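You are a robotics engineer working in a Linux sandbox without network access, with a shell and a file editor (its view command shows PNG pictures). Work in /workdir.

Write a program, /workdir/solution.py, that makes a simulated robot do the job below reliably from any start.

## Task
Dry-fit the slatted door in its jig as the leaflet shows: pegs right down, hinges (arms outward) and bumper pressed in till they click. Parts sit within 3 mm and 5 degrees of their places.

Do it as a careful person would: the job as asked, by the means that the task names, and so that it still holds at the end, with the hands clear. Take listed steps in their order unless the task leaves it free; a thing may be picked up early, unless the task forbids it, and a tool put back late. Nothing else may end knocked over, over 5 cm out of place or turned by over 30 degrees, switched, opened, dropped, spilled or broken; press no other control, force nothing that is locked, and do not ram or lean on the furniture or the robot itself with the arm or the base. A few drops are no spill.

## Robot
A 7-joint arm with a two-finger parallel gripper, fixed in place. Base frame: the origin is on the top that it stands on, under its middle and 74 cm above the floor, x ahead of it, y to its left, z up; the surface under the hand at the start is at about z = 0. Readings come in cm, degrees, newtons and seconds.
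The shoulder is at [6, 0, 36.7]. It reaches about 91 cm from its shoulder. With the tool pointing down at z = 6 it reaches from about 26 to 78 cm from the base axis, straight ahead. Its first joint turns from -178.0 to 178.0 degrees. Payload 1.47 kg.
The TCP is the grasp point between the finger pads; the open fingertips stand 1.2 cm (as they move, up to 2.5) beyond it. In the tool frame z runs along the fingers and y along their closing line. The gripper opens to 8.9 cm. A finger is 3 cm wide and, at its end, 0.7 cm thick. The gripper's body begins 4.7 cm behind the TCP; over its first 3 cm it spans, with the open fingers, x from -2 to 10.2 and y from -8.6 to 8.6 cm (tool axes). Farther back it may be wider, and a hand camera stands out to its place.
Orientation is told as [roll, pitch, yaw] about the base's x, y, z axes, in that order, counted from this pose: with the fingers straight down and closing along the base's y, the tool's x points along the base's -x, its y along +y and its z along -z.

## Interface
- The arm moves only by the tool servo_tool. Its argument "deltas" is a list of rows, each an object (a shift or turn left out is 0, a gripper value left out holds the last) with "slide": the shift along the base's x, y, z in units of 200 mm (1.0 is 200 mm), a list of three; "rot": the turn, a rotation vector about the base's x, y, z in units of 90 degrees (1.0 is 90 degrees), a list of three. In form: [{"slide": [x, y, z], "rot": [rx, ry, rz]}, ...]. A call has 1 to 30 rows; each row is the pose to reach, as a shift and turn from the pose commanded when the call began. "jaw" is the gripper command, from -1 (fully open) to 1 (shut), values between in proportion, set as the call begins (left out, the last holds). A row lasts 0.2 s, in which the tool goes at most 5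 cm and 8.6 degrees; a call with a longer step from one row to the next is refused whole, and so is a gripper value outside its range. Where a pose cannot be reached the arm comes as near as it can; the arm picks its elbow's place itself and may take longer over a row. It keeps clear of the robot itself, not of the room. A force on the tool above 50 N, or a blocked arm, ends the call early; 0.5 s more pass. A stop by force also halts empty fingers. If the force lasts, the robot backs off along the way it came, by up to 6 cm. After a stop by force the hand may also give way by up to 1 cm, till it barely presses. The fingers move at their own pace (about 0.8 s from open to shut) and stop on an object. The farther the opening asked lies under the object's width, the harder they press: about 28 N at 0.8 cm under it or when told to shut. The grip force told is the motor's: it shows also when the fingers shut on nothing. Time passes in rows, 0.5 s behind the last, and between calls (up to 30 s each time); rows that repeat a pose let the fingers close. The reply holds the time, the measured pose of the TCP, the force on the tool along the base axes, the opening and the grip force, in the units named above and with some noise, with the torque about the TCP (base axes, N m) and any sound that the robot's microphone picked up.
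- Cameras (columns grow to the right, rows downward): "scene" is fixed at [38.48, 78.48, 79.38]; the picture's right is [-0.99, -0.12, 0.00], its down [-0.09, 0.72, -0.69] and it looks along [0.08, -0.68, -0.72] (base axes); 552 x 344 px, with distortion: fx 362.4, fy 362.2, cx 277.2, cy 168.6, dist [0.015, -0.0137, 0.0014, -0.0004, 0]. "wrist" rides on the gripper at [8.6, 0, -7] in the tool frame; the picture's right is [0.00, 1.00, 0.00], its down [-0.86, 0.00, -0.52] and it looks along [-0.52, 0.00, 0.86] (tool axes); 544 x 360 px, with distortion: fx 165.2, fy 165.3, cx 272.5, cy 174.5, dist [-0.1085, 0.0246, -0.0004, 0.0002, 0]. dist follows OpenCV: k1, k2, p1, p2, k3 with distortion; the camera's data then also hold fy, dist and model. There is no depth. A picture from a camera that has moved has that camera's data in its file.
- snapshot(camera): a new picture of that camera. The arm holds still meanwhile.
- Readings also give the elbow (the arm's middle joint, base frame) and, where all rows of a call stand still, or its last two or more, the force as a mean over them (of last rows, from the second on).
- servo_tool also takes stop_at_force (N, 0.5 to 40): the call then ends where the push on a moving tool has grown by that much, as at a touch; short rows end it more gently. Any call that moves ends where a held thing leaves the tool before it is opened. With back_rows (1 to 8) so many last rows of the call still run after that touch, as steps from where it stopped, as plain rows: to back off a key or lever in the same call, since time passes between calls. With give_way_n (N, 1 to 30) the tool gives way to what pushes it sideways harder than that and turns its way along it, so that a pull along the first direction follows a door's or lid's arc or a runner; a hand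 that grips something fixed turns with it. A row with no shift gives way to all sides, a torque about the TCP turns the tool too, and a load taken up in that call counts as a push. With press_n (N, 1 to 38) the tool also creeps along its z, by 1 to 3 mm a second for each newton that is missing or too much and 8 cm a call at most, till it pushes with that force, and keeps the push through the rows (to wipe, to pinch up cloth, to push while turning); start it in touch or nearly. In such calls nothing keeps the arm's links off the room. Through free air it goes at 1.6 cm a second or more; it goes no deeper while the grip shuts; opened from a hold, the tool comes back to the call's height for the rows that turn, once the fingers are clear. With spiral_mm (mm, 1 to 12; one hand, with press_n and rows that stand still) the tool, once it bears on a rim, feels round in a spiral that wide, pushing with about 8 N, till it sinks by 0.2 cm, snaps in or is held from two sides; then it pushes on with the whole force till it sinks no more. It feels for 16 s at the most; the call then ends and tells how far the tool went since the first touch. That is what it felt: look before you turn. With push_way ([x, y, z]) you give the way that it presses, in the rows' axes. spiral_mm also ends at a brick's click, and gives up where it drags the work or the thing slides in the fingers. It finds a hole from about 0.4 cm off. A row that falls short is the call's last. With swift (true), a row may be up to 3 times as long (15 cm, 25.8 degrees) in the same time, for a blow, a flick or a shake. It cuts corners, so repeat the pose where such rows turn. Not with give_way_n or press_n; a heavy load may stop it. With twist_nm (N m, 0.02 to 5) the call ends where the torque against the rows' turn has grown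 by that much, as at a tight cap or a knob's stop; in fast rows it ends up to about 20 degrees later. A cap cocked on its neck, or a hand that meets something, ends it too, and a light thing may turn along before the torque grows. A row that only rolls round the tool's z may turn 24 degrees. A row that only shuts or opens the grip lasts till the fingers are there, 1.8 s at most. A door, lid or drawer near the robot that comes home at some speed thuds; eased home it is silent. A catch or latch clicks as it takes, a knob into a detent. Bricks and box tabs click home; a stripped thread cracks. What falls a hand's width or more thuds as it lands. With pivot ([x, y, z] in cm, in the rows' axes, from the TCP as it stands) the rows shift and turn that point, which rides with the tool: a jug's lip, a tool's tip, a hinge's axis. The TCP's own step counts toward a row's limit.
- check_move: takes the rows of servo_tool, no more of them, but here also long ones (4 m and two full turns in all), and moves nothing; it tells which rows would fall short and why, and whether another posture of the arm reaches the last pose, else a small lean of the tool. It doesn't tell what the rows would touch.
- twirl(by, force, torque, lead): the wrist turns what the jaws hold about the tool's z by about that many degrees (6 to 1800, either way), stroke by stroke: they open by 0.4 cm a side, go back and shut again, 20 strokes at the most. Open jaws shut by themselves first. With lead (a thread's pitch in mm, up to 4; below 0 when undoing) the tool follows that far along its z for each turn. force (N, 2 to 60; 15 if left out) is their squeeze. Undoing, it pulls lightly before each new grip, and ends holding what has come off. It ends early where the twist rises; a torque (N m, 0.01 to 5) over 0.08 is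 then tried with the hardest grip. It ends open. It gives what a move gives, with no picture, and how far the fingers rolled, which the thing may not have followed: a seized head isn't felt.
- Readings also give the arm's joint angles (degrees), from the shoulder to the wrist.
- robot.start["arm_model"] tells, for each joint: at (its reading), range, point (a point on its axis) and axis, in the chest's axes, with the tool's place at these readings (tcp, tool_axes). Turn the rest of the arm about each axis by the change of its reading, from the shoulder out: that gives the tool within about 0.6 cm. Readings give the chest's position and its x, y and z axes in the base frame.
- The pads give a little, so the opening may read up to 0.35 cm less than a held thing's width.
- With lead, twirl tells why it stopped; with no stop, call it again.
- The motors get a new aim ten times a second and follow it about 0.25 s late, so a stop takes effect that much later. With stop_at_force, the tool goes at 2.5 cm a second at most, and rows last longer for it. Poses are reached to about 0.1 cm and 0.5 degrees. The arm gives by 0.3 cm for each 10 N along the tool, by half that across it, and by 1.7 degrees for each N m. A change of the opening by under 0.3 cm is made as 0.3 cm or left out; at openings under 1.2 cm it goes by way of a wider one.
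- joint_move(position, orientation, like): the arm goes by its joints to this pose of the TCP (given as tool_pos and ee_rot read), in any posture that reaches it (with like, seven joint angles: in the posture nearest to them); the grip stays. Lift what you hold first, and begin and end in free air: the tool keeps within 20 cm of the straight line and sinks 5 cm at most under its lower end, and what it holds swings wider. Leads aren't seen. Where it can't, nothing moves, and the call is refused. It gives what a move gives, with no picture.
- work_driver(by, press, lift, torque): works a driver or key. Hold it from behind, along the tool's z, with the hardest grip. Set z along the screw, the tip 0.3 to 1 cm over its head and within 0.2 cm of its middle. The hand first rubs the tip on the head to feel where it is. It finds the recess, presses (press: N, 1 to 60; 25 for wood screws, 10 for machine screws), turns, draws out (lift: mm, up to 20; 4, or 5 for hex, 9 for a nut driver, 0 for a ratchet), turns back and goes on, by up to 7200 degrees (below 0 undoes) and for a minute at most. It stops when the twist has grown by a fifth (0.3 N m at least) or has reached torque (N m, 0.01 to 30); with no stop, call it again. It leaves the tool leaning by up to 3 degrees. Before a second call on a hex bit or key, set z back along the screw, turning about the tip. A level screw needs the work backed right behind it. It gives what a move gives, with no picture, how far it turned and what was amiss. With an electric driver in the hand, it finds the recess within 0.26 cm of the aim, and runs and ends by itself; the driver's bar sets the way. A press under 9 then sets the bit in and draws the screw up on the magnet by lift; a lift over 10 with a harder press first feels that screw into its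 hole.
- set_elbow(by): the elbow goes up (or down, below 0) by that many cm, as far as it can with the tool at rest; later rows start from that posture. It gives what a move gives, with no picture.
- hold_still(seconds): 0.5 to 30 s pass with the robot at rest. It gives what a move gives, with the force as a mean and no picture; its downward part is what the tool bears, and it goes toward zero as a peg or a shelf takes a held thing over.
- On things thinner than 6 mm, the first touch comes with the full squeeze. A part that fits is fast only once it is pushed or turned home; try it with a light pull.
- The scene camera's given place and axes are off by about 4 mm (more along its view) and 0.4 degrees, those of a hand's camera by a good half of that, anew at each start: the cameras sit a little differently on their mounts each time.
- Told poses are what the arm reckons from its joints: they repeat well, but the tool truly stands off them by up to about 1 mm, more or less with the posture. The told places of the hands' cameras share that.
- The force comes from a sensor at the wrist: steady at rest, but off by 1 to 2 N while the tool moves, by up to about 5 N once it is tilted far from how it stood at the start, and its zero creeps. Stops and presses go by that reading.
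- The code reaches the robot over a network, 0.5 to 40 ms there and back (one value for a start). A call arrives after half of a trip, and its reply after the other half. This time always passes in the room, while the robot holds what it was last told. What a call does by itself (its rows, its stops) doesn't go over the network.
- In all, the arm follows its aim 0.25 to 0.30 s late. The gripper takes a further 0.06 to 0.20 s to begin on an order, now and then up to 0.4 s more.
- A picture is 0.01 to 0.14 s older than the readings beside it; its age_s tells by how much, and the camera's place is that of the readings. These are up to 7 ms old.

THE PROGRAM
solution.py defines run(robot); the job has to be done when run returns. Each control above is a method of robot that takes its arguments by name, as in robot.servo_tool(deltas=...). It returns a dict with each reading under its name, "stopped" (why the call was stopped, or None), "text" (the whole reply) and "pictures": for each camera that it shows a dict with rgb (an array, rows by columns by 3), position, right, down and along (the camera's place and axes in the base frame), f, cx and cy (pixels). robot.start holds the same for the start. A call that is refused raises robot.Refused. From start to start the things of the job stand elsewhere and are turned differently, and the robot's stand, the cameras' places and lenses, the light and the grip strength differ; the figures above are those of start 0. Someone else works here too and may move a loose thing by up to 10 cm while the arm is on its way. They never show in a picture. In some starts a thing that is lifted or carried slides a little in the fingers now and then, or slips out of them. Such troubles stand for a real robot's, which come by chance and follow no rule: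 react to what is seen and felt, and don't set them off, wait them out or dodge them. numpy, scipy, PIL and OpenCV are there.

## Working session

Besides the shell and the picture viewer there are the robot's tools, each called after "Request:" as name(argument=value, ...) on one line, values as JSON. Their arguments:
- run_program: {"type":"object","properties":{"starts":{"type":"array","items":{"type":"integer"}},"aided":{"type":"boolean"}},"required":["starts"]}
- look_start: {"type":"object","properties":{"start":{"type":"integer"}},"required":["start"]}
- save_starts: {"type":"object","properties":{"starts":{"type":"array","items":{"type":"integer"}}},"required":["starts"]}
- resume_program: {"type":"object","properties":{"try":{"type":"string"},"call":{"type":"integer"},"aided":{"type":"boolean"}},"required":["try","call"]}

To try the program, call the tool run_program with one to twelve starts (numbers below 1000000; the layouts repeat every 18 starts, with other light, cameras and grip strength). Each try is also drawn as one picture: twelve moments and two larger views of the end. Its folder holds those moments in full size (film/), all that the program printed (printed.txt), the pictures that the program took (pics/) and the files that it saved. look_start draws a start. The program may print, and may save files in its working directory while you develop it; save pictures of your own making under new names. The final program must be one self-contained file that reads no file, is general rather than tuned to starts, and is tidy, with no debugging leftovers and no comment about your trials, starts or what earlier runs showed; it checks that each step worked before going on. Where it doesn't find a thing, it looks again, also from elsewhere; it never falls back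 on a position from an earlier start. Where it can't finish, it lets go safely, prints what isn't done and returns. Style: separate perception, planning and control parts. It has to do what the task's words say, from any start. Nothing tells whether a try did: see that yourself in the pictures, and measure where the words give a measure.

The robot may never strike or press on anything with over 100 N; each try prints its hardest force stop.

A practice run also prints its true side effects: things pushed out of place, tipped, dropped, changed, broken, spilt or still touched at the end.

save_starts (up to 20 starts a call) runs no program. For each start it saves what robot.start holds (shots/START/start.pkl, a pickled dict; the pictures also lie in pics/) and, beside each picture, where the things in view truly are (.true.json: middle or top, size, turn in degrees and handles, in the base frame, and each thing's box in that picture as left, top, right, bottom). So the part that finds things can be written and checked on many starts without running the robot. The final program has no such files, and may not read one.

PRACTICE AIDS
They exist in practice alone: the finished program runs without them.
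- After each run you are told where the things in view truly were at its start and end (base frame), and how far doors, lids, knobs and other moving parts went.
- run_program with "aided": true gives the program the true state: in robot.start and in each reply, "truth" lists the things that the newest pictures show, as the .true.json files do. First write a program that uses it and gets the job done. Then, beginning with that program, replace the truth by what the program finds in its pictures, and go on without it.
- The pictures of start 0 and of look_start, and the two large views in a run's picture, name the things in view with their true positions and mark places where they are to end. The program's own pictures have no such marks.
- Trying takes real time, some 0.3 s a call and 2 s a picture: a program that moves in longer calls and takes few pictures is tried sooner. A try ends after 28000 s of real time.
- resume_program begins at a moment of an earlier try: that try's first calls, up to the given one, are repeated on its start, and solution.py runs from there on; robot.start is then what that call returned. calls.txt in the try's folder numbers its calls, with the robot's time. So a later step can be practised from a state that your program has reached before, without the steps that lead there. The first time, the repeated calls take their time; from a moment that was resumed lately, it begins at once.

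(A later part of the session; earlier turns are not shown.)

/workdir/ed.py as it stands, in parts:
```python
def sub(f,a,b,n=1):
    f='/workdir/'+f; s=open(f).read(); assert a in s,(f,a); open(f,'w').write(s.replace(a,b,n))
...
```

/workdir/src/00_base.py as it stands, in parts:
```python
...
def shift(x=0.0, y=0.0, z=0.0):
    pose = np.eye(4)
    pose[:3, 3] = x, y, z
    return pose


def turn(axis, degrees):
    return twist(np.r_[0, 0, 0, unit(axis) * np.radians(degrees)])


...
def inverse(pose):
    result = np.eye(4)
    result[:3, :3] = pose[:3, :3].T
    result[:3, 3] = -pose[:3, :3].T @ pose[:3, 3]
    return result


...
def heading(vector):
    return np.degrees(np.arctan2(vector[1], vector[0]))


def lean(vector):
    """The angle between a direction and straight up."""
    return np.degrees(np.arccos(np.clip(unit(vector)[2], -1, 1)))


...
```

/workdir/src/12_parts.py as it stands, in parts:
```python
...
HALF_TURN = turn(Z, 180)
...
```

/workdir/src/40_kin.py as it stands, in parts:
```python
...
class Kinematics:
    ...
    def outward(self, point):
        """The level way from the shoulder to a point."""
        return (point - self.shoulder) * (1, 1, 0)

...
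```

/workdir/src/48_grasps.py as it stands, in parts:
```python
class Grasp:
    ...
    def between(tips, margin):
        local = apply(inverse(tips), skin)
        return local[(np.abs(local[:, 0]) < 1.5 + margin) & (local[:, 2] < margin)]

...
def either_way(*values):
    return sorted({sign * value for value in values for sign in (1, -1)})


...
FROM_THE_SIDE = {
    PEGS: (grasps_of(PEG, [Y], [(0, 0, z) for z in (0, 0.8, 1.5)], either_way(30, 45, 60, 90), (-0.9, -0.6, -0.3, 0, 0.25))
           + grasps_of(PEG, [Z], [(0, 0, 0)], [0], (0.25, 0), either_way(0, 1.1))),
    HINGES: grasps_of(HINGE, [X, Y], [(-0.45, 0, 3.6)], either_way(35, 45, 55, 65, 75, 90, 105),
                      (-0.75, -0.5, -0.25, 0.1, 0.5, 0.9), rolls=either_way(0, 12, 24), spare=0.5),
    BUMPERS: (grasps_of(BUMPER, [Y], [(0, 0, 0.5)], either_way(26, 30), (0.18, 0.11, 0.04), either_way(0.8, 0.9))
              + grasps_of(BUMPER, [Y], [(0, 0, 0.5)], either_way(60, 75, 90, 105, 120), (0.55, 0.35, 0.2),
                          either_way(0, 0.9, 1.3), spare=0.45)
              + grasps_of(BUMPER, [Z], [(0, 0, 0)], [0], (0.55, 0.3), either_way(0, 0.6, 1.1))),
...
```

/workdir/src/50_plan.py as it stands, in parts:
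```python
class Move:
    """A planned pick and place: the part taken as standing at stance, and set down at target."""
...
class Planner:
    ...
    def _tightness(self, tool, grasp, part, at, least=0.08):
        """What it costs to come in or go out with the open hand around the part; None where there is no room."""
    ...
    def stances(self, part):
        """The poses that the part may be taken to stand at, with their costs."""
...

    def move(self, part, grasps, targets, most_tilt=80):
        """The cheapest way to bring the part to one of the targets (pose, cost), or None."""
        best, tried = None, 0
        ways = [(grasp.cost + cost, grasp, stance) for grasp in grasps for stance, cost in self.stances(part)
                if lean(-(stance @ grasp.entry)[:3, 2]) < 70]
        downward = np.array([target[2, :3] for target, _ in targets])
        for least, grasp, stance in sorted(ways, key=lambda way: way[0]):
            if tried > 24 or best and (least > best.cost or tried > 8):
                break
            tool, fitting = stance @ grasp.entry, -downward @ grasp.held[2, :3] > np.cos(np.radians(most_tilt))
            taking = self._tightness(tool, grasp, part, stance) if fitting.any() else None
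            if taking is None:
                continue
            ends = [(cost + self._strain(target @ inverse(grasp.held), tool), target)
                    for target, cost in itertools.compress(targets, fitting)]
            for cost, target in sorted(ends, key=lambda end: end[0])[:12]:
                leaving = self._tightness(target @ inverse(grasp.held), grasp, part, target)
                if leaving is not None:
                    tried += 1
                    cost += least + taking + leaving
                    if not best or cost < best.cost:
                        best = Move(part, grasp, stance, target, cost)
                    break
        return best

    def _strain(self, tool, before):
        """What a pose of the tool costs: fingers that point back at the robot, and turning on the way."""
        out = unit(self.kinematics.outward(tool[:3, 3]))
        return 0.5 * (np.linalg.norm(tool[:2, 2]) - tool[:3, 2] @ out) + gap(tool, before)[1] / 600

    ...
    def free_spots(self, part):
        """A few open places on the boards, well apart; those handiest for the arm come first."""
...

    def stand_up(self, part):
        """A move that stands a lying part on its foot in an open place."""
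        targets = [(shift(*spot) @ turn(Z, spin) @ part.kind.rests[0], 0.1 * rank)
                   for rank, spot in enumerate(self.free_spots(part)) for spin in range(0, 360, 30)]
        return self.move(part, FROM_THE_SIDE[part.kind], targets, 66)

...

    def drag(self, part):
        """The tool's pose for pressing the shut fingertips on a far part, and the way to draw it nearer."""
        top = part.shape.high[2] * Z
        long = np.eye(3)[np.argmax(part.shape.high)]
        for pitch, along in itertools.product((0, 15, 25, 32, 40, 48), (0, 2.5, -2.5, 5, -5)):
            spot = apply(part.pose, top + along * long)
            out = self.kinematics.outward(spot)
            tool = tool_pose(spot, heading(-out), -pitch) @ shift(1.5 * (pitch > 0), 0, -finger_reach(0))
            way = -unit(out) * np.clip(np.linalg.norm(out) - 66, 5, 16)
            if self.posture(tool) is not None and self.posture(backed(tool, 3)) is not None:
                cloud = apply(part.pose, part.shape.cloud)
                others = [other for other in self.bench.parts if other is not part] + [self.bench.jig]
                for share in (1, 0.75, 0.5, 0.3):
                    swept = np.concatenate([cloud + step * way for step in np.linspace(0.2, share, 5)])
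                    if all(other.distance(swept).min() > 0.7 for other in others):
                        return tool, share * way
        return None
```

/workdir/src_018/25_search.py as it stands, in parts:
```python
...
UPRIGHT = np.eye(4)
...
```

```bash
cd /workdir && cat src/40_kin.py; cat x_dev.py mk.py ed.py lg.sh st.py; cat t35.py t38.py; nproc
```

```text
# ======================================================================================
# Planning: what the arm can reach, and with how much room
# ======================================================================================

FINGERS_DOWN = turn(Y, 180)


def tool_pose(place, facing, pitch=0.0):
    """The tool at a place, its camera looking toward a heading, its fingers swung that way by pitch."""
    return shift(*place) @ turn(Z, facing) @ turn(Y, -pitch) @ FINGERS_DOWN


def backed(tool, distance):
    return tool @ shift(z=-distance)


class Kinematics:
    """The arm's joints, from the model that the robot gives at the start."""

    def __init__(self, start):
        model = start["arm_model"]
        chest = frame(start["chest axes"][0], start["chest axes"][2], start["chest position"])
        self.zero, self.limits = np.array(model["at"]), np.array(model["range"])
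        self.points = apply(chest, model["point"])
        self.axes = unit(np.array(model["axis"]) @ chest[:3, :3].T)
        self.tool = chest @ frame(model["tool_axes"][0], model["tool_axes"][2], model["tcp"])
        self.shoulder = self.points[1]

    def outward(self, point):
        """The level way from the shoulder to a point."""
        return (point - self.shoulder) * (1, 1, 0)

    def chain(self, joints):
        """The tool's pose, and each joint's place and axis."""
        rotation, offset = np.eye(3), np.zeros(3)
        points, axes = np.zeros((7, 3)), np.zeros((7, 3))
        for k, angle in enumerate(np.radians(joints - self.zero)):
            points[k], axes[k] = rotation @ self.points[k] + offset, rotation @ self.axes[k]
            rotation = rotation @ cv2.Rodrigues(self.axes[k] * angle)[0]
            offset = points[k] - rotation @ self.points[k]
        pose = shift(*offset)
        pose[:3, :3] = rotation
        return pose @ self.tool, points, axes

    def solve(self, pose, seed):
        """The joints near the seed that reach the pose with the elbow's swing held, or None."""
        joints = np.array(seed, float)
        for _ in range(60):
            tool, points, axes = self.chain(joints)
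            error = np.r_[pose[:3, 3] - tool[:3, 3], 20 * cv2.Rodrigues(pose[:3, :3] @ tool[:3, :3].T)[0].ravel()]
            if np.abs(error).max() < 0.02:
                return joints
            rates = np.r_[np.cross(axes, tool[:3, 3] - points).T, 20 * axes.T]
            rates[:, 2] = 0
            step = np.degrees(rates.T @ np.linalg.solve(rates @ rates.T + 0.3 * np.eye(6), error))
            joints += step / max(1, np.abs(step).max() / 20)
            joints[3] = max(joints[3], 24)
        return None

    def slack(self, joints):
        """By how many degrees the joints stay inside their ranges."""
        margins = np.minimum(joints - self.limits[:, 0], self.limits[:, 1] - joints)
        return min((margins - (0, 0, 0, 0, 10, 0, 10)).min() - 2, joints[3] - 32)

    def _to_wrist(self, pose):
        return pose[:3, 3] - 24.7 * pose[:3, 2] - self.shoulder

    def spans(self, pose):
        """Whether the arm is long enough for the pose."""
        return np.linalg.norm(self._to_wrist(pose)) < 72.6

    def posture(self, pose):
        """The joints that reach the pose with the elbow up and the wrist twisted least, or None."""
        if not self.spans(pose):
            return None
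        bearing = heading(self._to_wrist(pose))
        spin = wrap(bearing - heading(pose[:3, 1]) - 90)
        for wrist in (0, 70, -70):
            joints = self.solve(pose, (bearing, 25, 0, 115, wrist, 40, spin - wrist))
            if joints is not None:
                joints[4:] = wrap(joints[4:])
                if self.slack(joints) > 0 and abs(joints[4]) < 135:
                    return joints
        return None

    def route(self, joints, start, goal, goal_joints):
        """Tool poses along the straight line from start to goal, turning as the joints best allow."""
        count = int(max(np.abs(goal_joints - joints).max() / 5, gap(start, goal)[0] / 2.5, 1))
        shares = np.arange(1, count + 1) / count
        rough = [self.chain(joints + share * (goal_joints - joints))[0] for share in np.r_[0, shares]]
        swept = sum(np.degrees(difference(b, a)[5]) for a, b in zip(rough, rough[1:]))
        whole = goal[:3, :3] @ start[:3, :3].T
        spin = np.degrees(np.arctan2(whole[1, 0] - whole[0, 1], whole[0, 0] + whole[1, 1]))
        spin += 360 * np.round((swept - spin) / 360)
        rest = difference(turn(Z, -spin) @ goal, start)[3:]
        nearest = min(26, *(np.linalg.norm(self.outward(end[:3, 3])) for end in (start, goal)))
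        poses = []
        for share in shares:
            pose = turn(Z, share * spin) @ twist(np.r_[0, 0, 0, share * rest]) @ start
            pose[:3, 3] = start[:3, 3] + share * (goal[:3, 3] - start[:3, 3])
            out = self.outward(pose[:3, 3])
            pose[:3, 3] += unit(out) * max(0, nearest - np.linalg.norm(out))
            poses.append(pose)
        return poses


np.set_printoptions(suppress=True, linewidth=200)
import time as _time, traceback as _tb, warnings as _w
_w.simplefilter('ignore')
SKIP = (); MAXSET = 4
_log = []; _state = {'n': 0, 'call': 0}
def log(*a):
    with open('log.txt', 'a') as f: print(_state['call'], *a, file=f)
    if a[0] == 'SETBACK':
        _state['n'] += 1
        if _state['n'] > MAXSET: raise RuntimeError('too many setbacks')
def ps(p): return '[%.2f %.2f %.2f | %.1f %.1f %.1f]' % (*p[:3, 3], *Rotation.from_matrix(p[:3, :3]).as_euler('xyz', degrees=True))
def brief(bench, parts): return ' '.join('%.2f(%.1f,%.1f,%.1f T%.0f)' % (c.score, *apply(inverse(bench.jig.pose), c.middle), lean(c.pose[:3, 2])) for c in parts)
def extra(arm):
    return [l[:160] for l in arm.reply['text'].split('\n') if l.split(':')[0] not in ('time','tool_pos','ee_rot','contact_force','mean force','torque','grip_width','finger_force','joint angles','elbow','chest position','chest axes') and not l.startswith('joints allow') and not l.startswith('truth')]
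def trace(options, n, arm):
    with open('trace.txt', 'a') as f: print(_state['call'], n, options, ps(arm.aim), arm.reply['tool_pos'], arm.force, arm.opening, arm.joints, extra(arm), file=f)
def report(scout):
    b = scout.bench
    log('jig', ps(b.jig.pose), 'mount', ps(scout.arm.mounts['wrist'].pose), [ps(inverse(b.jig.pose) @ x.pose) for x in b.boards])
    for k in KINDS: log('  ', k.name, brief(b, [p for p in b.parts if p.kind is k]))
def snap(name, views, parts, bench):
    ims = []
    for v in views:
        im = cv2.resize((255 * (v.rgb / 255.) ** .8).astype(np.uint8), None, fx=2, fy=2, interpolation=cv2.INTER_CUBIC)
        for b in parts:
            px = v.outline(b, bench.bodies)[1]
            for u in ((px + .5) * 2 - .5).round().astype(int): im[u[1]:u[1] + 2, u[0]:u[0] + 2] = (0, 255, 0)
        if parts and parts[0].kind.is_small:
            im = cv2.getRectSubPix(im, (300, 300), tuple(np.clip(v.pixels(parts[0].middle) * 2, 0, (1087, 719)).round()))
        ims.append(im[::-1, ::-1, ::-1])
    if ims: cv2.imwrite('s%04d_%s.jpg' % (_state['call'], name.replace(' ', '_')), np.hstack(ims))
    import pickle
    with open('s%04d.pkl' % _state['call'], 'wb') as f:
        pickle.dump(dict(name=name, call=_state['call'], views=[dict(call=v.call, drift=v.drift, tool=v.tool, opening=v.opening) for v in views], mount=_state['mount'].pose, grey=_state['mount'].grey, jig=bench.jig.pose,
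                         boards=[(x.shape is SLAT_BOARD, x.pose) for x in bench.boards], parts=[(p.kind.name, p.pose, p.seat and bench.seats.index(p.seat), p.is_level) for p in bench.parts], focus=[(p.kind.name, p.pose) for p in parts]), f)
class _Counted:
    def __init__(self, robot): self._r, self.start, self.Refused = robot, robot.start, robot.Refused
    def __getattr__(self, name):
        def call(**k):
            _state['call'] += 1
            return getattr(self._r, name)(**k)
        return call
_view = Arm.view
def _view2(self, *a, **k):
    v = _view(self, *a, **k); v.call = _state['call']; _state['mount'] = self.mounts['wrist']; v.opening = self.opening; return v
Arm.view = _view2
RESUME = None
_survey = Scout.survey
def _resume(self):
    if RESUME is None: return _survey(self)
    import pickle, base64
    s = pickle.loads(base64.b64decode(RESUME)); b = self.bench; m = self.arm.mounts['wrist']
    m.pose, m.grey = s['mount'], s['grey']
    b.jig = Body(JIG, s['jig']); b.boards = [Body(SLAT_BOARD if k else FRAME_BOARD, p) for k, p in s['boards']]
    K = {k.name: k for k in KINDS}
    for n, p, seat, lev in s['parts']:
        q = Part(K[n], p); q.is_level = lev; b.parts.append(q)
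        if seat is not None: q.seat = b.seats[seat]; q.seat.part = q
    _state['call'] = s['call']; _state['mount'] = m
Scout.survey = _resume
_run = run
def run(robot):
    t = _time.time(); c = _time.process_time()
    try: _run(_Counted(robot))
    except Exception: print(_tb.format_exc()[-120:]); log(_tb.format_exc())
    print('calls', _state['call'], 'real %.0f cpu %.0f' % (_time.time() - t, _time.process_time() - c), 'setbacks', open('log.txt').read().count('SETBACK'))
"""mk.py [run call] [python statements appended]"""
import sys,glob,pickle,base64
s=''.join(open(f).read() for f in sorted(glob.glob('/workdir/src/*.py')))+open('/workdir/x_dev.py').read()
a=sys.argv[1:]
if len(a)>1 and a[1].isdigit():
    st=pickle.load(open(glob.glob('/workdir/runs/%s*'%a[0])[0]+'/s%04d.pkl'%int(a[1]),'rb')); st['call']=int(a[1])
    s+='RESUME = %r\n'%base64.b64encode(pickle.dumps(st)).decode(); a=a[2:]
s+='\n'.join(a)+'\n'
compile(s,'s','exec'); open('/workdir/solution.py','w').write(s)
def sub(f,a,b,n=1):
    f='/workdir/'+f; s=open(f).read(); assert a in s,(f,a); open(f,'w').write(s.replace(a,b,n))
def between(f,a,b,new):
    """replace from the start of a up to (not including) b"""
    f='/workdir/'+f; s=open(f).read(); i=s.index(a); j=s.index(b,i+1) if b else len(s); open(f,'w').write(s[:i]+new+s[j:])
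#!/bin/sh
# brief log of a run
for d in /workdir/runs/$1*; do echo "== $d"; grep -v "  push \|last look\|gripped\|in hand\|lowered\|top at\|  home?\| MOVE\|^[0-9]*    \|elbow" $d/log.txt | cut -c1-${2:-190} | awk '/DONE/{printf "%s:%s@%s ", $3,$1,$NF; n=1; next} {if(n)print ""; n=0; print}'; echo; done
from dv import *
def log(*a): print(*a)
def brief(bench, parts): return ' '.join('%.2f(%.1f,%.1f,%.1f T%.0f)' % (c.score, *apply(inverse(bench.jig.pose), c.middle), lean(c.pose[:3, 2])) for c in parts)
def picmap(run):
    calls=[l.split() for l in open(run+'/calls.txt')]
    snaps=[int(c[0]) for c in calls if len(c)>3 and c[3]=='snapshot']
    files=sorted((f for f in glob.glob(run+'/pics/*.png') if not os.path.basename(f).startswith('000')),key=lambda f:int(os.path.basename(f).split('_')[0]))
    return dict(zip(snaps[-len(files):],files))
def load(run,call):
    run=glob.glob('/workdir/runs/%s*'%run)[0]; pm=picmap(run)
    s=pickle.load(open(run+'/s%04d.pkl'%call,'rb'))
    m=Mount(); m.pose,m.grey=s['mount'],s['grey']
    b=Bench(); b.jig=Body(JIG,s['jig']); b.boards=[Body(SLAT_BOARD if k else FRAME_BOARD,p) for k,p in s['boards']]
    K={k.name:k for k in KINDS}
    for n,p,seat,lev in s['parts']:
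        q=Part(K[n],p); q.is_level=lev; b.parts.append(q)
        if seat is not None: q.seat=b.seats[seat]; q.seat.part=q
    focus=[next((q for q in b.parts if np.allclose(q.pose,p)),None) or Part(K[n],p) for n,p in s['focus']]
    V=[]
    for v in s['views']:
        w=View(loadpic(pm[v['call']]),m,v['tool'],v['opening']); w.drift=v['drift']; V.append(w)
    return b,V,focus
def rel(b,p): return ps(inverse(b.jig.pose)@(p.pose if hasattr(p,'pose') else p))
from st import *
import collections
def bench_for(S):
    T=json.load(open('shots/%d/pics/000_scene.true.json'%S))['things']
    j=[t for t in T if t['name']=='door jig'][0]; J=shift(j['centre'][0],j['centre'][1],0)@turn(Z,j['yaw'])
    b=Bench(); b.jig=Body(JIG,J); b.boards=[Body(SLAT_BOARD,J@shift(30,0)),Body(FRAME_BOARD,J@shift(-37,0))]
    return b,Planner(Kinematics(pickle.load(open('shots/%d/start.pkl'%S,'rb'))),b)
def fill(b,n):
    for s in b.seats[:n]:
        p=Part(s.kind,s.pose(b.jig)); b.parts.append(p); s.book(p,b.jig)
def desc(m): 
    if not m: return '-'
    return 'c%.1f t%.0f/%.0f w%.1f'%(m.cost,lean(-(m.stance@m.grasp.entry)[:3,2]),lean(-(m.target@inverse(m.grasp.held))[:3,2]),m.grasp.width)
if __name__=='__main__':
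  b,P=bench_for(2); fill(b,13)
  for k,rest in enumerate(HINGES.rests[1:8]):
    out=[]
    for off in (0,180,90):
      part=Part(HINGES,np.eye(4)); b.parts.append(part); spot=b.at(37,5.5,1.2)
      part.pose=shift(*spot)@turn(Z,heading(P.kinematics.outward(spot))+off)@rest
      t=time.time(); m=P.stand_up(part); out.append(desc(m)+' %.1fs'%(time.time()-t)); b.parts.remove(part)
    print(k*30,round(lean(rest[:3,2])),out)
  for off in (0,180,90,-90,45,135):
      part=Part(BUMPERS,np.eye(4)); b.parts.append(part); spot=b.at(37,5.5,1.2)
      part.pose=shift(*spot)@turn(Z,heading(P.kinematics.outward(spot))+off)@BUMPERS.rests[1]
      t=time.time(); m=P.stand_up(part); print('bumper',off,desc(m)+' %.1fs'%(time.time()-t), m and ps(inverse(m.grasp.held))); b.parts.remove(part)
from t35 import *
import random
random.seed(1)
def chain(b,P,part):
    t=time.time(); m=P.stand_up(part)
    if m: return 'up '+desc(m)+' %.0fs'%(time.time()-t)
    m=P.lay_out(part)
    if not m: return 'NONE %.0fs'%(time.time()-t)
    p=part.pose; part.pose=m.target; m2=P.stand_up(part); part.pose=p
    return 'lay '+desc(m)+' @%s '%apply(inverse(b.jig.pose),m.target[:3,3])[:2].round()+desc(m2)+' %.0fs'%(time.time()-t)
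if __name__=='__main__':
  for S,x,y,z in ((2,39.4,-20.8,0),(5,39.8,-15.9,1.2),(13,37.4,-15.6,1.2),(16,36.7,-19.9,0),(7,38,-19,0)):
    b,P=bench_for(S); fill(b,15)
    for yaw in ((6,186) if z else (0,70,130,250)):
        part=Part(BUMPERS,b.jig.pose@shift(x,y,z)@turn(Z,yaw)@BUMPERS.rests[1]); b.parts.append(part)
        print(S,yaw,chain(b,P,part),flush=True); b.parts.remove(part)
2
```

```bash
cd /workdir && cat > e1.py <<'EOF'
from ed import *
between('src/50_plan.py','    def move(self','    def _strain','''    def move(self, part, grasps, targets, most_tilt=80, leads_on=None):
        """The cheapest way to bring the part to one of the targets (pose, cost), or None.
        leads_on tells, by a target's number, whether it is of any use."""
        best, tried = None, 0
        ways = [(grasp.cost + cost, grasp, stance) for grasp in grasps for stance, cost in self.stances(part)
                if lean(-(stance @ grasp.entry)[:3, 2]) < 70]
        downward, useful = np.array([target[2, :3] for target, _ in targets]), np.ones(len(targets), bool)
        for least, grasp, stance in sorted(ways, key=lambda way: way[0]):
            if tried > 24 or best and (least > best.cost or tried > 8):
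                break
            tool = stance @ grasp.entry
            fitting = np.flatnonzero(useful & (-downward @ grasp.held[2, :3] > np.cos(np.radians(most_tilt))))
            taking = self._tightness(tool, grasp, part, stance) if len(fitting) else None
            if taking is None:
                continue
            ends = sorted((targets[k][1] + self._strain(targets[k][0] @ inverse(grasp.held), tool), k) for k in fitting)
            for cost, k in ends[:16]:
                leaving = self._tightness(targets[k][0] @ inverse(grasp.held), grasp, part, targets[k][0])
                if leaving is not None and leads_on:
                    useful[k] = leads_on(k)
                if leaving is not None and useful[k]:
                    tried += 1
                    cost += least + taking + leaving
                    if not best or cost < best.cost:
                        best = Move(part, grasp, stance, targets[k][0], cost)
                    break
        return best

''')
between('src/50_plan.py','    def stand_up(self','    def drag(self','''    def stand_up(self, part, spots):
        """A move that stands a lying part on its foot at one of the spots."""
        targets = [(shift(*spot) @ turn(Z, spin) @ part.kind.rests[0], 0.1 * rank)
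                   for rank, spot in enumerate(spots) for spin in range(0, 360, 30)]
        return self.move(part, FROM_THE_SIDE[part.kind], targets, 66) if spots else None

    def lay_out(self, part, spots):
        """A move that lays a part at one of the spots, turned so that it can be stood up from there."""
        @functools.lru_cache(maxsize=None)
        def can_stand_up(number):
            lies, part.pose = part.pose, beds[number]
            sequel, part.pose = self.stand_up(part, spots), lies
            return sequel is not None

        beds = [shift(*spot) @ turn(Z, heading(self.kinematics.outward(spot)) + off) @ bed
                for spot in spots for off in (90, -90, 45, -45, 135, -135) for bed in part.kind.beds]
        rolls = [turn(Z, roll) for roll in range(0, 360, 18 if part.shape.is_round else 360)]
        targets = [(bed @ roll, 0.3 * rank / len(beds)) for rank, bed in enumerate(beds) for roll in rolls]
        return beds and self.move(part, FROM_THE_SIDE[part.kind], targets, 58, lambda k: can_stand_up(k // len(rolls)))

''')
sub('src/48_grasps.py','''either_way(60, 75, 90, 105, 120), (0.55, 0.35, 0.2),
                          either_way(0, 0.9, 1.3), spare=0.45)''','''either_way(60, 75, 90, 105, 120, 135), (0.55, 0.35, 0.2),
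                          either_way(0, 0.9, 1.4), spare=0.45)''')
EOF
python3 e1.py && cat dv.py | head -30 && cat t40.py && ls v/pose_*
```

```text
import glob,json,os,pickle,time,sys
import dl
from dl import save,loadpic
_src=''.join(open(f).read() for f in sorted(glob.glob('/workdir/src/*.py')))
exec(compile(_src,'src','exec'))
_s,_c=np.sin(np.radians(31.1)),np.cos(np.radians(31.1))
CAM0=frame((0,1,0),(-_s,0,_c),(8.6,0,-7))
def mkview(f,mount,opening=8.9):
    p=loadpic(f)
    if 'scene' in f: return View(p,mount)
    told=frame(p['right'],p['along'],p['position'])
    return View(p,mount,told@inverse(CAM0),opening)
def flat(x,y,z,yaw): return shift(x,y,z)@turn(Z,yaw)
def draw(view,bodies,others=(),s=3,box=None,flip=True,gam=0.8,cols=None):
    im=cv2.resize((255*(view.rgb/255.)**gam).astype(np.uint8),None,fx=s,fy=s,interpolation=cv2.INTER_CUBIC)
    for k,b in enumerate(bodies):
        _,px,_n,_t=view.outline(b,list(bodies)+list(others))
        for u in ((px+.5)*s-.5).round().astype(int): im[u[1]:u[1]+2,u[0]:u[0]+2]=(cols[k] if cols else (0,255,0))
    if box is not None:
        c=view.pixels(np.array(box[0]))*s; h=int(box[1]*s)
        im=cv2.getRectSubPix(im,(2*h,2*h),tuple(np.clip(c,0,np.array(im.shape[1::-1])).round()))
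    return im[::-1,::-1] if flip else im
def tile(ims,n):
    ims=list(ims)
    while len(ims)%n: ims.append(ims[0]*0)
    return np.vstack([np.hstack(ims[i:i+n]) for i in range(0,len(ims),n)])
def ps(p): return '[%.2f %.2f %.2f | %.2f %.2f %.2f]'%(*p[:3,3],*Rotation.from_matrix(p[:3,:3]).as_euler('xyz',degrees=True))
def offs(items,sym=(1,),nmin=25):
    G={}
    for b,Vs,B in items:
from t38 import *
for S,kind in ((13,BUMPERS),(16,BUMPERS),(5,BUMPERS),(16,HINGES)):
    b,P=bench_for(S); fill(b,15 if kind is BUMPERS else 13)
    p=pickle.load(open('v/pose_%d_%s.pkl'%(S,kind.name),'rb'))
    if S==13: p=frame(Z,(.85,-.53,0),(36.88,-15.48,1.98))
    part=Part(kind,b.jig.pose@p); b.parts.append(part)
    print(S,chain(b,P,part),flush=True)
v/pose_13_bumper.pkl
v/pose_16_bumper.pkl
v/pose_16_hinge.pkl
v/pose_5_bumper.pkl
```

```bash
cd /workdir && cat > e2.py <<'EOF'
from ed import *
sub('src/50_plan.py',"rolls = [turn(Z, roll) for roll in range(0, 360, 18 if part.shape.is_round else 360)]","rolls = (UPRIGHT, HALF_TURN) if part.shape.is_round else (UPRIGHT,)")
sub('t38.py','''t=time.time(); m=P.stand_up(part)''','''t=time.time(); sp=P.free_spots(part); m=P.stand_up(part,sp)''')
sub('t38.py','P.lay_out(part)','P.lay_out(part,sp)')
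sub('t38.py','m2=P.stand_up(part)','m2=P.stand_up(part,P.free_spots(part))')
EOF
python3 e2.py; (timeout 550 python3 t40.py > o40.txt 2>&1 &) ; timeout 550 python3 t38.py; cat o40.txt
```

```text
2 0 lay c1.2 t0/0 w1.9 @[37.  2.] c3.6 t60/30 w1.6 2s
2 70 lay c1.2 t0/0 w1.9 @[37.  2.] c3.6 t60/30 w1.6 4s
2 130 lay c1.3 t0/0 w1.9 @[37.  2.] c3.6 t60/30 w1.6 8s
2 250 lay c1.3 t0/0 w1.9 @[37.  2.] c3.2 t64/26 w1.6 3s
5 6 lay c1.5 t0/0 w1.9 @[-30.   9.] c3.2 t64/26 w1.6 2s
5 186 lay c1.6 t0/0 w1.9 @[-30.  -2.] c3.0 t64/26 w1.6 4s
13 6 NONE 1s
13 186 NONE 1s
16 0 lay c1.5 t0/0 w1.9 @[-30.   9.] c3.1 t64/26 w1.6 14s
16 70 lay c1.6 t0/0 w1.9 @[-30.   9.] c3.1 t64/26 w1.6 14s
16 130 lay c1.6 t0/0 w1.9 @[-30.   9.] c3.1 t64/26 w1.6 13s
16 250 lay c1.4 t0/0 w1.9 @[-30.   9.] c3.1 t64/26 w1.6 12s
7 0 up c3.5 t60/30 w1.6 1s
7 70 lay c1.6 t0/0 w1.9 @[-30.   9.] c3.1 t64/26 w1.6 14s
7 130 lay c1.7 t0/0 w1.9 @[-30.   9.] c3.1 t64/26 w1.6 13s
7 250 lay c1.4 t0/0 w1.9 @[-30.   9.] c3.1 t64/26 w1.6 13s
13 lay c5.1 t55/45 w1.6 @[-30.  -9.] c3.2 t64/26 w1.6 4s
16 lay c1.6 t4/0 w1.9 @[-30.   9.] c3.1 t64/26 w1.6 14s
5 lay c2.8 t3/0 w1.6 @[-30.  -2.] c3.0 t64/26 w1.6 4s
16 lay c3.9 t21/18 w1.2 @[38.  7.] c1.8 t22/65 w1.2 2s
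```

```bash
cd /workdir && for d in runs/018*; do echo $d; grep "MOVE\|TURN\|in hand\|spiral\|SETB\|lowered" $d/log.txt | cut -c1-130 | head -90; done
```

```text
runs/018_start19
34 MOVE hinge stile 0.63 [-28.60 0.20 4.34 | 180.0 0.0 89.7]
43 in hand 0.78 [-0.02 0.03 0.02 | 0.0 0.1 0.0] drift 0.03 0.02
45   lowered True [0.05 0.03 0.08 | 0.0 0.0 -0.1] [-0.5  0.3  0.7] [-0.19, 0.18, -0.1]
49 MOVE bumper stile 0.63 [-20.60 0.16 4.35 | -180.0 -0.0 -90.3]
58 in hand 0.79 [-0.01 0.04 0.02 | 0.1 0.1 -0.1] drift 0.08 0.04
60   lowered True [-0.01 -0.07 0.09 | 0.0 -0.0 -0.1] [ 1.  -0.3 -0.5] [0.01, -0.02, -0.08]
64 MOVE rail 1.43 [-36.38 4.70 4.68 | -180.0 15.0 89.6]
74 in hand 0.74 [0.03 0.03 0.02 | 0.0 -0.0 0.0] drift 0.02 0.01
76   lowered True [0.11 0.03 0.37 | -0.2 0.2 -0.1] [ 0.  -0.7 -1.9] [-0.06, -0.04, -0.11]
77   spiral -0.30 [ 0.75 -1.21  6.2 ] None
85 MOVE rail 0.61 [0.09 13.75 5.56 | 180.0 -0.0 179.4]
93 in hand 0.80 [0.02 0.02 0.00 | -0.0 -0.2 -0.1] drift 0.02 0.01
96   lowered True [0.09 -0.02 1.03 | -0.0 -0.1 0.2] [-2.5  1.4  1.5] [-0.11, -0.07, -0.02]
97   spiral 0.50 [-1.64  1.38  4.97] stopped in row 5: it sank and bears again, or is held from two sides; the commanded pose is n
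99 in hand 0.36 [-0.08 -0.03 -0.00 | 0.0 1.3 -0.1] drift 0.04 0.02
102   lowered True [0.07 0.02 0.48 | 0.3 0.2 -0.3] [-1.2  0.4 -0.2] [0.08, 0.16, -0.08]
103   spiral -0.08 [-1.54 -0.25  5.49] stopped in row 5: it sank and bears again, or is held from two sides; the commanded pose is
118 MOVE rail 0.75 [-31.60 7.24 4.40 | -180.0 -0.0 -98.6]
126 in hand 0.86 [-0.02 0.03 0.05 | 0.0 -0.1 0.2] drift 0.04 0.03
128   lowered True [0.03 -0.06 0.75 | 0.1 0.3 0.4] [-0.2  0.8  0.8] [0.05, 0.1, -0.03]
129   spiral -0.00 [-2.15 -1.24  5.52] stopped in row 5: it sank and bears again, or is held from two sides; the commanded pose is
133 MOVE peg 1.19 [20.29 -5.80 5.90 | 180.0 0.0 180.0]
142 in hand 0.34 [-0.03 0.00 -0.01 | -0.0 0.0 0.0] drift 0.09 0.05
145   lowered True [0.05 0.02 1.72 | -0.0 0.2 0.0] [-0.4  0.7  0.2] [-0.04, 0.0, 0.0]
146   spiral 0.01 [-1.92  0.39  4.95] stopped in row 5: it sank and bears again, or is held from two sides; the commanded pose is 
158 MOVE peg 1.19 [24.27 -5.49 5.88 | 180.0 -0.0 -180.0]
167 in hand 0.36 [-0.03 0.00 -0.01 | -0.0 0.1 0.0] drift 0.02 0.02
169   lowered True [0.02 0.03 1.78 | -0.2 -0.1 0.1] [-0.2  0.  -0.3] [0.01, -0.02, 0.01]
170   spiral 0.01 [-1.63  0.63  3.74] stopped in row 5: it sank and bears again, or is held from two sides; the commanded pose is 
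180 MOVE peg 1.19 [28.26 -5.34 5.87 | 180.0 0.0 180.0]
190 in hand 0.24 [-0.02 0.00 -0.01 | -0.0 -0.1 -0.0] drift 0.06 0.06
192   lowered True [-0.01 -0.01 1.72 | 0.0 0.0 -0.1] [-0.7  0.4  0. ] [-0.05, 0.02, 0.01]
193   spiral 0.06 [-1.9  -0.18  4.75] stopped in row 5: it sank and bears again, or is held from two sides; the commanded pose is 
207 MOVE peg 1.19 [32.27 -5.08 5.85 | -180.0 0.0 -180.0]
216 in hand 0.00 [0.01 -0.00 0.01 | -0.0 -0.0 0.0] drift 0.07 0.03
218   lowered True [-0.07 0.04 0.05 | 0.2 -0.1 -0.1] [ 0.3 -0.7  0. ] [-0.06, -0.07, 0.01]
231 MOVE slat 0.78 [19.60 5.85 4.01 | -180.0 0.0 -86.7]
239 in hand 0.53 [-0.00 0.02 0.02 | 0.0 0.5 0.0] drift 0.05 0.04
241   lowered True [0.01 -0.09 0.66 | -0.2 0.3 0.0] [-0.5  0.4  0.4] [-0.07, -0.1, 0.01]
242   spiral -0.04 [-2.25 -0.45  6.6 ] stopped in row 5: it sank and bears again, or is held from two sides; the commanded pose is
249 MOVE slat 0.61 [-0.24 -8.28 5.48 | -179.5 -0.0 -0.3]
257 in hand 0.61 [-0.01 0.03 0.02 | 0.0 0.8 0.1] drift 0.04 0.04
259   lowered True [0.10 -0.06 1.05 | 0.1 0.5 -0.2] [-0.4  0.9  0.2] [-0.1, -0.01, 0.0]
260   spiral 0.46 [-1.24 -0.45  5.49] stopped in row 5: it sank and bears again, or is held from two sides; the commanded pose is 
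262 in hand 0.44 [0.02 0.01 0.01 | 0.0 -0.2 0.1] drift 0.04 0.04
265   lowered True [0.09 0.05 0.48 | 0.2 0.4 -0.1] [ 1.6  0.1 -1.6] [-0.12, -0.13, -0.09]
266   spiral -0.27 [-1.35 -1.23  6.52] stopped in row 5: it sank and bears again, or is held from two sides; the commanded pose is
273 MOVE slat 0.75 [24.57 6.15 4.01 | -180.0 -0.0 -86.4]
276 SETBACK the slat is not as it was seen
281 MOVE slat 0.76 [21.56 6.14 4.02 | -180.0 0.0 -89.5]
289 in hand 0.58 [-0.00 0.03 0.02 | 0.0 0.7 0.0] drift 0.08 0.03
291   lowered True [0.03 0.04 0.64 | 0.3 0.5 -0.3] [-0.6 -0.1  0.1] [-0.06, -0.02, -0.03]
292   spiral 0.01 [-1.51 -0.4   5.75] stopped in row 5: it sank and bears again, or is held from two sides; the commanded pose is 
299 MOVE slat 0.75 [29.59 6.39 4.02 | 180.0 -0.0 -86.6]
308 in hand 0.56 [-0.02 0.02 0.02 | 0.0 0.6 0.1] drift 0.04 0.04
310   lowered True [0.08 -0.04 0.68 | 0.0 0.6 -0.0] [-0.3  0.3 -0.4] [-0.04, -0.04, 0.01]
311   spiral -0.03 [-1.73 -0.66  6.83] stopped in row 5: it sank and bears again, or is held from two sides; the commanded pose is
319 MOVE slat 0.75 [34.53 6.76 4.02 | -180.0 -0.0 -86.5]
328 in hand 0.43 [-0.00 0.02 0.01 | 0.0 0.2 -0.0] drift 0.07 0.01
330   lowered True [0.06 0.02 0.64 | 0.2 0.4 -0.2] [-0.2  0.6 -1. ] [-0.09, -0.03, 0.02]
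331   spiral -0.04 [-0.67 -0.35  6.58] stopped in row 5: it sank and bears again, or is held from two sides; the commanded pose is
335 MOVE slat 0.75 [39.57 7.04 4.02 | 180.0 0.0 -86.5]
344 in hand 0.44 [0.00 0.03 0.02 | 0.0 0.0 0.1] drift 0.07 0.02
346   lowered True [0.10 -0.03 0.63 | 0.2 0.4 0.1] [-0.7  0.2  0.4] [-0.01, 0.03, 0.04]
347   spiral -0.08 [-1.55 -0.37  6.75] stopped in row 5: it sank and bears again, or is held from two sides; the commanded pose is
355 MOVE hinge 0.66 [22.56 -12.63 7.93 | -180.0 0.0 -86.5]
366 in hand 0.52 [-0.01 0.01 -0.00 | 0.0 -0.2 0.1] drift 0.09 0.05
368   lowered True [-0.03 -0.04 1.06 | -0.0 0.2 -0.1] [-0.5  0.4  0. ] [-0.04, -0.04, 0.01]
369   spiral 0.13 [-1.49  0.17  5.94] stopped in row 5: it sank and bears again, or is held from two sides; the commanded pose is 
383 MOVE hinge 0.66 [31.56 -12.17 7.90 | 180.0 0.0 -86.4]
393 in hand 0.55 [-0.06 -0.02 -0.01 | -0.0 0.2 0.0] drift 0.05 0.03
396   lowered True [-0.01 0.00 1.11 | 0.1 -0.3 0.1] [-0.9  0.2  0. ] [-0.04, -0.01, 0.02]
397   spiral 0.15 [-1.86  0.57  6.01] stopped in row 5: it sank and bears again, or is held from two sides; the commanded pose is 
414 MOVE bumper 1.93 [39.65 -11.65 5.20 | -180.0 -0.0 -90.0]
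423 in hand 0.47 [-0.04 0.01 -0.01 | 0.0 0.1 -0.0] drift 0.04 0.04
425   lowered True [-0.05 0.04 0.17 | 0.1 -0.2 -0.1] [-0.4  0.2 -0.1] [-0.01, -0.06, 0.02]
runs/018_start20
34 MOVE hinge stile 0.63 [-27.90 -0.54 4.35 | 180.0 -0.0 90.1]
43 in hand 0.76 [-0.00 0.02 0.03 | 0.1 0.2 0.1] drift 0.02 0.01
45   lowered True [0.05 -0.00 0.03 | -0.0 0.1 0.0] [ 0.1 -0.2 -0.9] [0.05, 0.0, 0.0]
49 MOVE bumper stile 0.63 [-19.90 -0.52 4.35 | -180.0 0.0 -89.9]
58 in hand 0.66 [-0.01 0.02 0.03 | 0.0 -0.2 -0.2] drift 0.05 0.05
60   lowered True [-0.06 0.04 0.02 | 0.1 0.1 0.1] [ 0.2 -0.1  0.7] [-0.09, 0.25, -0.05]
64 MOVE rail 1.12 [-35.71 3.43 4.77 | 180.0 -0.0 -89.9]
72 in hand 0.87 [-0.02 0.02 0.06 | 0.0 -0.2 0.1] drift 0.04 0.02
74   lowered True [-0.04 0.01 0.05 | -0.2 0.1 -0.1] [0.  0.1 0.5] [-0.03, -0.02, 0.02]
89 MOVE rail 0.76 [-33.47 7.37 4.39 | -180.0 -0.0 -90.4]
98 in hand 0.87 [0.03 0.02 0.06 | 0.0 -0.1 0.1] drift 0.05 0.03
100   lowered True [0.02 0.05 -0.03 | -0.0 0.1 0.0] [-0.9 -0.2  0. ] [0.06, 0.07, 0.02]
104 MOVE peg 1.19 [20.06 -4.50 5.84 | -180.0 -0.0 180.0]
112 SETBACK the peg slipped out
123 MOVE peg 1.19 [24.03 -4.48 5.83 | -180.0 0.0 -180.0]
134 in hand 0.10 [0.02 0.00 0.01 | -0.0 -0.1 0.0] drift 0.06 0.04
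136   lowered True [-0.09 0.06 0.08 | 0.2 0.1 0.2] [ 1.1 -0.7  0.6] [-0.06, -0.01, 0.01]
147 MOVE peg 1.19 [28.03 -4.47 5.82 | -180.0 0.0 -180.0]
156 in hand 0.33 [0.01 0.00 0.00 | 0.0 0.0 -0.0] drift 0.03 0.01
158   lowered True [-0.08 0.01 0.06 | 0.1 -0.0 0.2] [ 0.9 -0.4  0.5] [-0.07, -0.03, 0.0]
168 MOVE peg 1.19 [32.05 -4.43 5.81 | -180.0 -0.0 180.0]
178 in hand 0.15 [0.02 -0.00 0.01 | -0.0 -0.1 -0.0] drift 0.07 0.06
180   lowered True [-0.06 0.08 -0.01 | 0.1 -0.0 0.2] [-0.1  0.2  0.4] [-0.03, 0.0, 0.0]
203 TURN peg 4.43 [3.35 5.34 5.67 | -179.9 29.2 13.3] [-27.78 7.82 4.58 | 179.8 -60.1 165.2]
214 in hand 0.49 [-0.00 0.01 0.00 | 0.0 0.1 0.0] drift 0.00 0.00
216   lowered True [-0.12 0.01 0.06 | -0.0 0.2 -0.1] [0.  0.1 0.4] [-0.01, 0.0, 0.02]
229 MOVE peg 1.19 [-30.23 8.46 5.88 | -180.0 0.0 -180.0]
240 in hand 0.13 [0.01 0.00 0.00 | 0.0 -0.0 0.0] drift 0.04 0.01
242   lowered True [-0.00 0.05 0.00 | 0.1 0.1 -0.1] [ 0.   0.3 -0.3] [-0.04, -0.02, 0.0]
255 MOVE slat 0.76 [20.05 7.23 4.01 | -180.0 0.0 -90.1]
264 in hand 0.65 [-0.00 0.01 0.02 | 0.0 0.6 -0.0] drift 0.09 0.06
266   lowered True [0.02 0.04 0.06 | 0.1 -0.4 -0.2] [ 0.1  0.2 -0.2] [-0.04, -0.01, 0.01]
270 MOVE slat 0.76 [25.02 7.24 4.01 | -180.0 0.0 -89.9]
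278 in hand 0.66 [0.00 0.02 -0.01 | 0.0 -0.8 0.0] drift 0.07 0.06
280   lowered True [-0.00 0.02 0.08 | 0.0 0.5 0.1] [-0.2  0.1  0.3] [-0.03, 0.02, -0.01]
284 MOVE slat 0.76 [30.03 7.23 4.01 | 180.0 0.0 -90.0]
292 in hand 0.58 [-0.00 0.02 0.01 | 0.0 0.3 0.1] drift 0.07 0.05
294   lowered True [0.03 0.03 0.07 | -0.2 -0.3 -0.1] [ 0.   0.1 -0.2] [-0.07, -0.06, 0.02]
298 MOVE slat 0.76 [35.00 7.23 4.01 | 180.0 0.0 -90.0]
306 in hand 0.60 [-0.01 0.02 0.01 | 0.0 0.4 0.0] drift 0.06 0.03
308   lowered True [0.03 0.01 0.05 | -0.1 -0.4 -0.1] [-0.2 -0.2  1. ] [-0.02, -0.06, -0.01]
312 MOVE slat 0.76 [39.98 7.24 4.04 | -180.0 -0.0 -89.8]
321 in hand 0.51 [0.00 0.02 0.02 | 0.0 0.3 -0.0] drift 0.06 0.02
323   lowered True [-0.06 -0.05 0.54 | 0.1 0.1 -0.1] [-0.4  0.   1.2] [0.05, 0.25, 0.06]
324   spiral -0.04 [-0.93 -0.11  6.67] stopped in row 5: it sank and bears again, or is held from two sides; the commanded pose is
328 MOVE hinge 0.65 [30.92 -11.43 7.85 | 180.0 0.0 -89.9]
338 in hand 0.63 [-0.02 0.00 -0.00 | 0.0 -0.1 0.0] drift 0.04 0.03
340   lowered True [-0.01 -0.02 0.17 | -0.0 0.1 -0.2] [-0.4  0.4  0.1] [-0.08, 0.03, 0.01]
364 TURN hinge 1.49 [16.67 -18.28 3.58 | -159.2 8.9 -52.9] [36.50 10.42 4.53 | 180.0 3.1 -68.8]
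374 in hand 0.50 [-0.02 0.01 -0.02 | -0.0 -0.3 0.0] drift 0.02 0.02
376   lowered True [0.02 -0.04 -0.01 | -0.1 -0.2 0.2] [ 0.   0.1 -1.2] [-0.03, 0.03, 0.01]
391 SETBACK the arm did not get there
410 TURN hinge 1.39 [36.47 10.45 4.07 | 179.3 2.4 -69.0] [36.49 10.44 4.13 | 180.0 3.1 -68.8]
420 in hand 0.56 [0.03 0.03 0.05 | 0.0 0.6 -0.0] drift 0.04 0.02
422   lowered True [-0.01 -0.04 -0.07 | 0.0 0.0 -0.1] [ 0.4  0.4 -0.9] [-0.07, 0.07, 0.0]
437 SETBACK the arm did not get there
456 TURN hinge 1.39 [36.48 10.33 4.05 | -179.4 1.9 -68.8] [36.49 10.44 4.13 | 180.0 3.1 -68.8]
465 in hand 0.51 [0.04 0.01 -0.00 | 0.0 -0.2 -0.1] drift 0.03 0.02
468   lowered True [-0.07 -0.04 -0.04 | 0.1 0.0 0.0] [0.2 0.2 0.1] [-0.09, 0.06, 0.0]
484 TURN hinge 1.38 [36.27 10.89 4.46 | 179.7 -11.9 -69.6] [36.27 11.00 4.48 | 180.0 -11.9 -68.8]
493 in hand 0.63 [0.01 0.01 0.06 | 0.0 0.6 -0.0] drift 0.02 0.01
495   lowered True [-0.07 -0.00 0.08 | -0.0 0.1 0.1] [0.1 0.1 0. ] [0.01, 0.02, 0.01]
510 SETBACK the arm did not get there
529 TURN hinge 1.38 [36.24 11.02 4.42 | -179.4 -11.8 -68.8] [36.27 11.00 4.48 | 180.0 -11.9 -68.8]
538 in hand 0.62 [-0.05 -0.00 0.01 | 0.0 0.1 0.0] drift 0.02 0.01
540   lowered True [-0.07 -0.04 -0.01 | 0.1 -0.1 0.0] [-0.2  0.1  0.6] [-0.01, -0.03, 0.0]
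556 TURN hinge 1.39 [36.43 10.40 4.08 | 179.5 1.9 -69.7] [36.49 10.44 4.13 | 180.0 3.1 -68.8]
562 SETBACK the hinge is not as it was seen
    log('SETBACK', setback)  #dev
```

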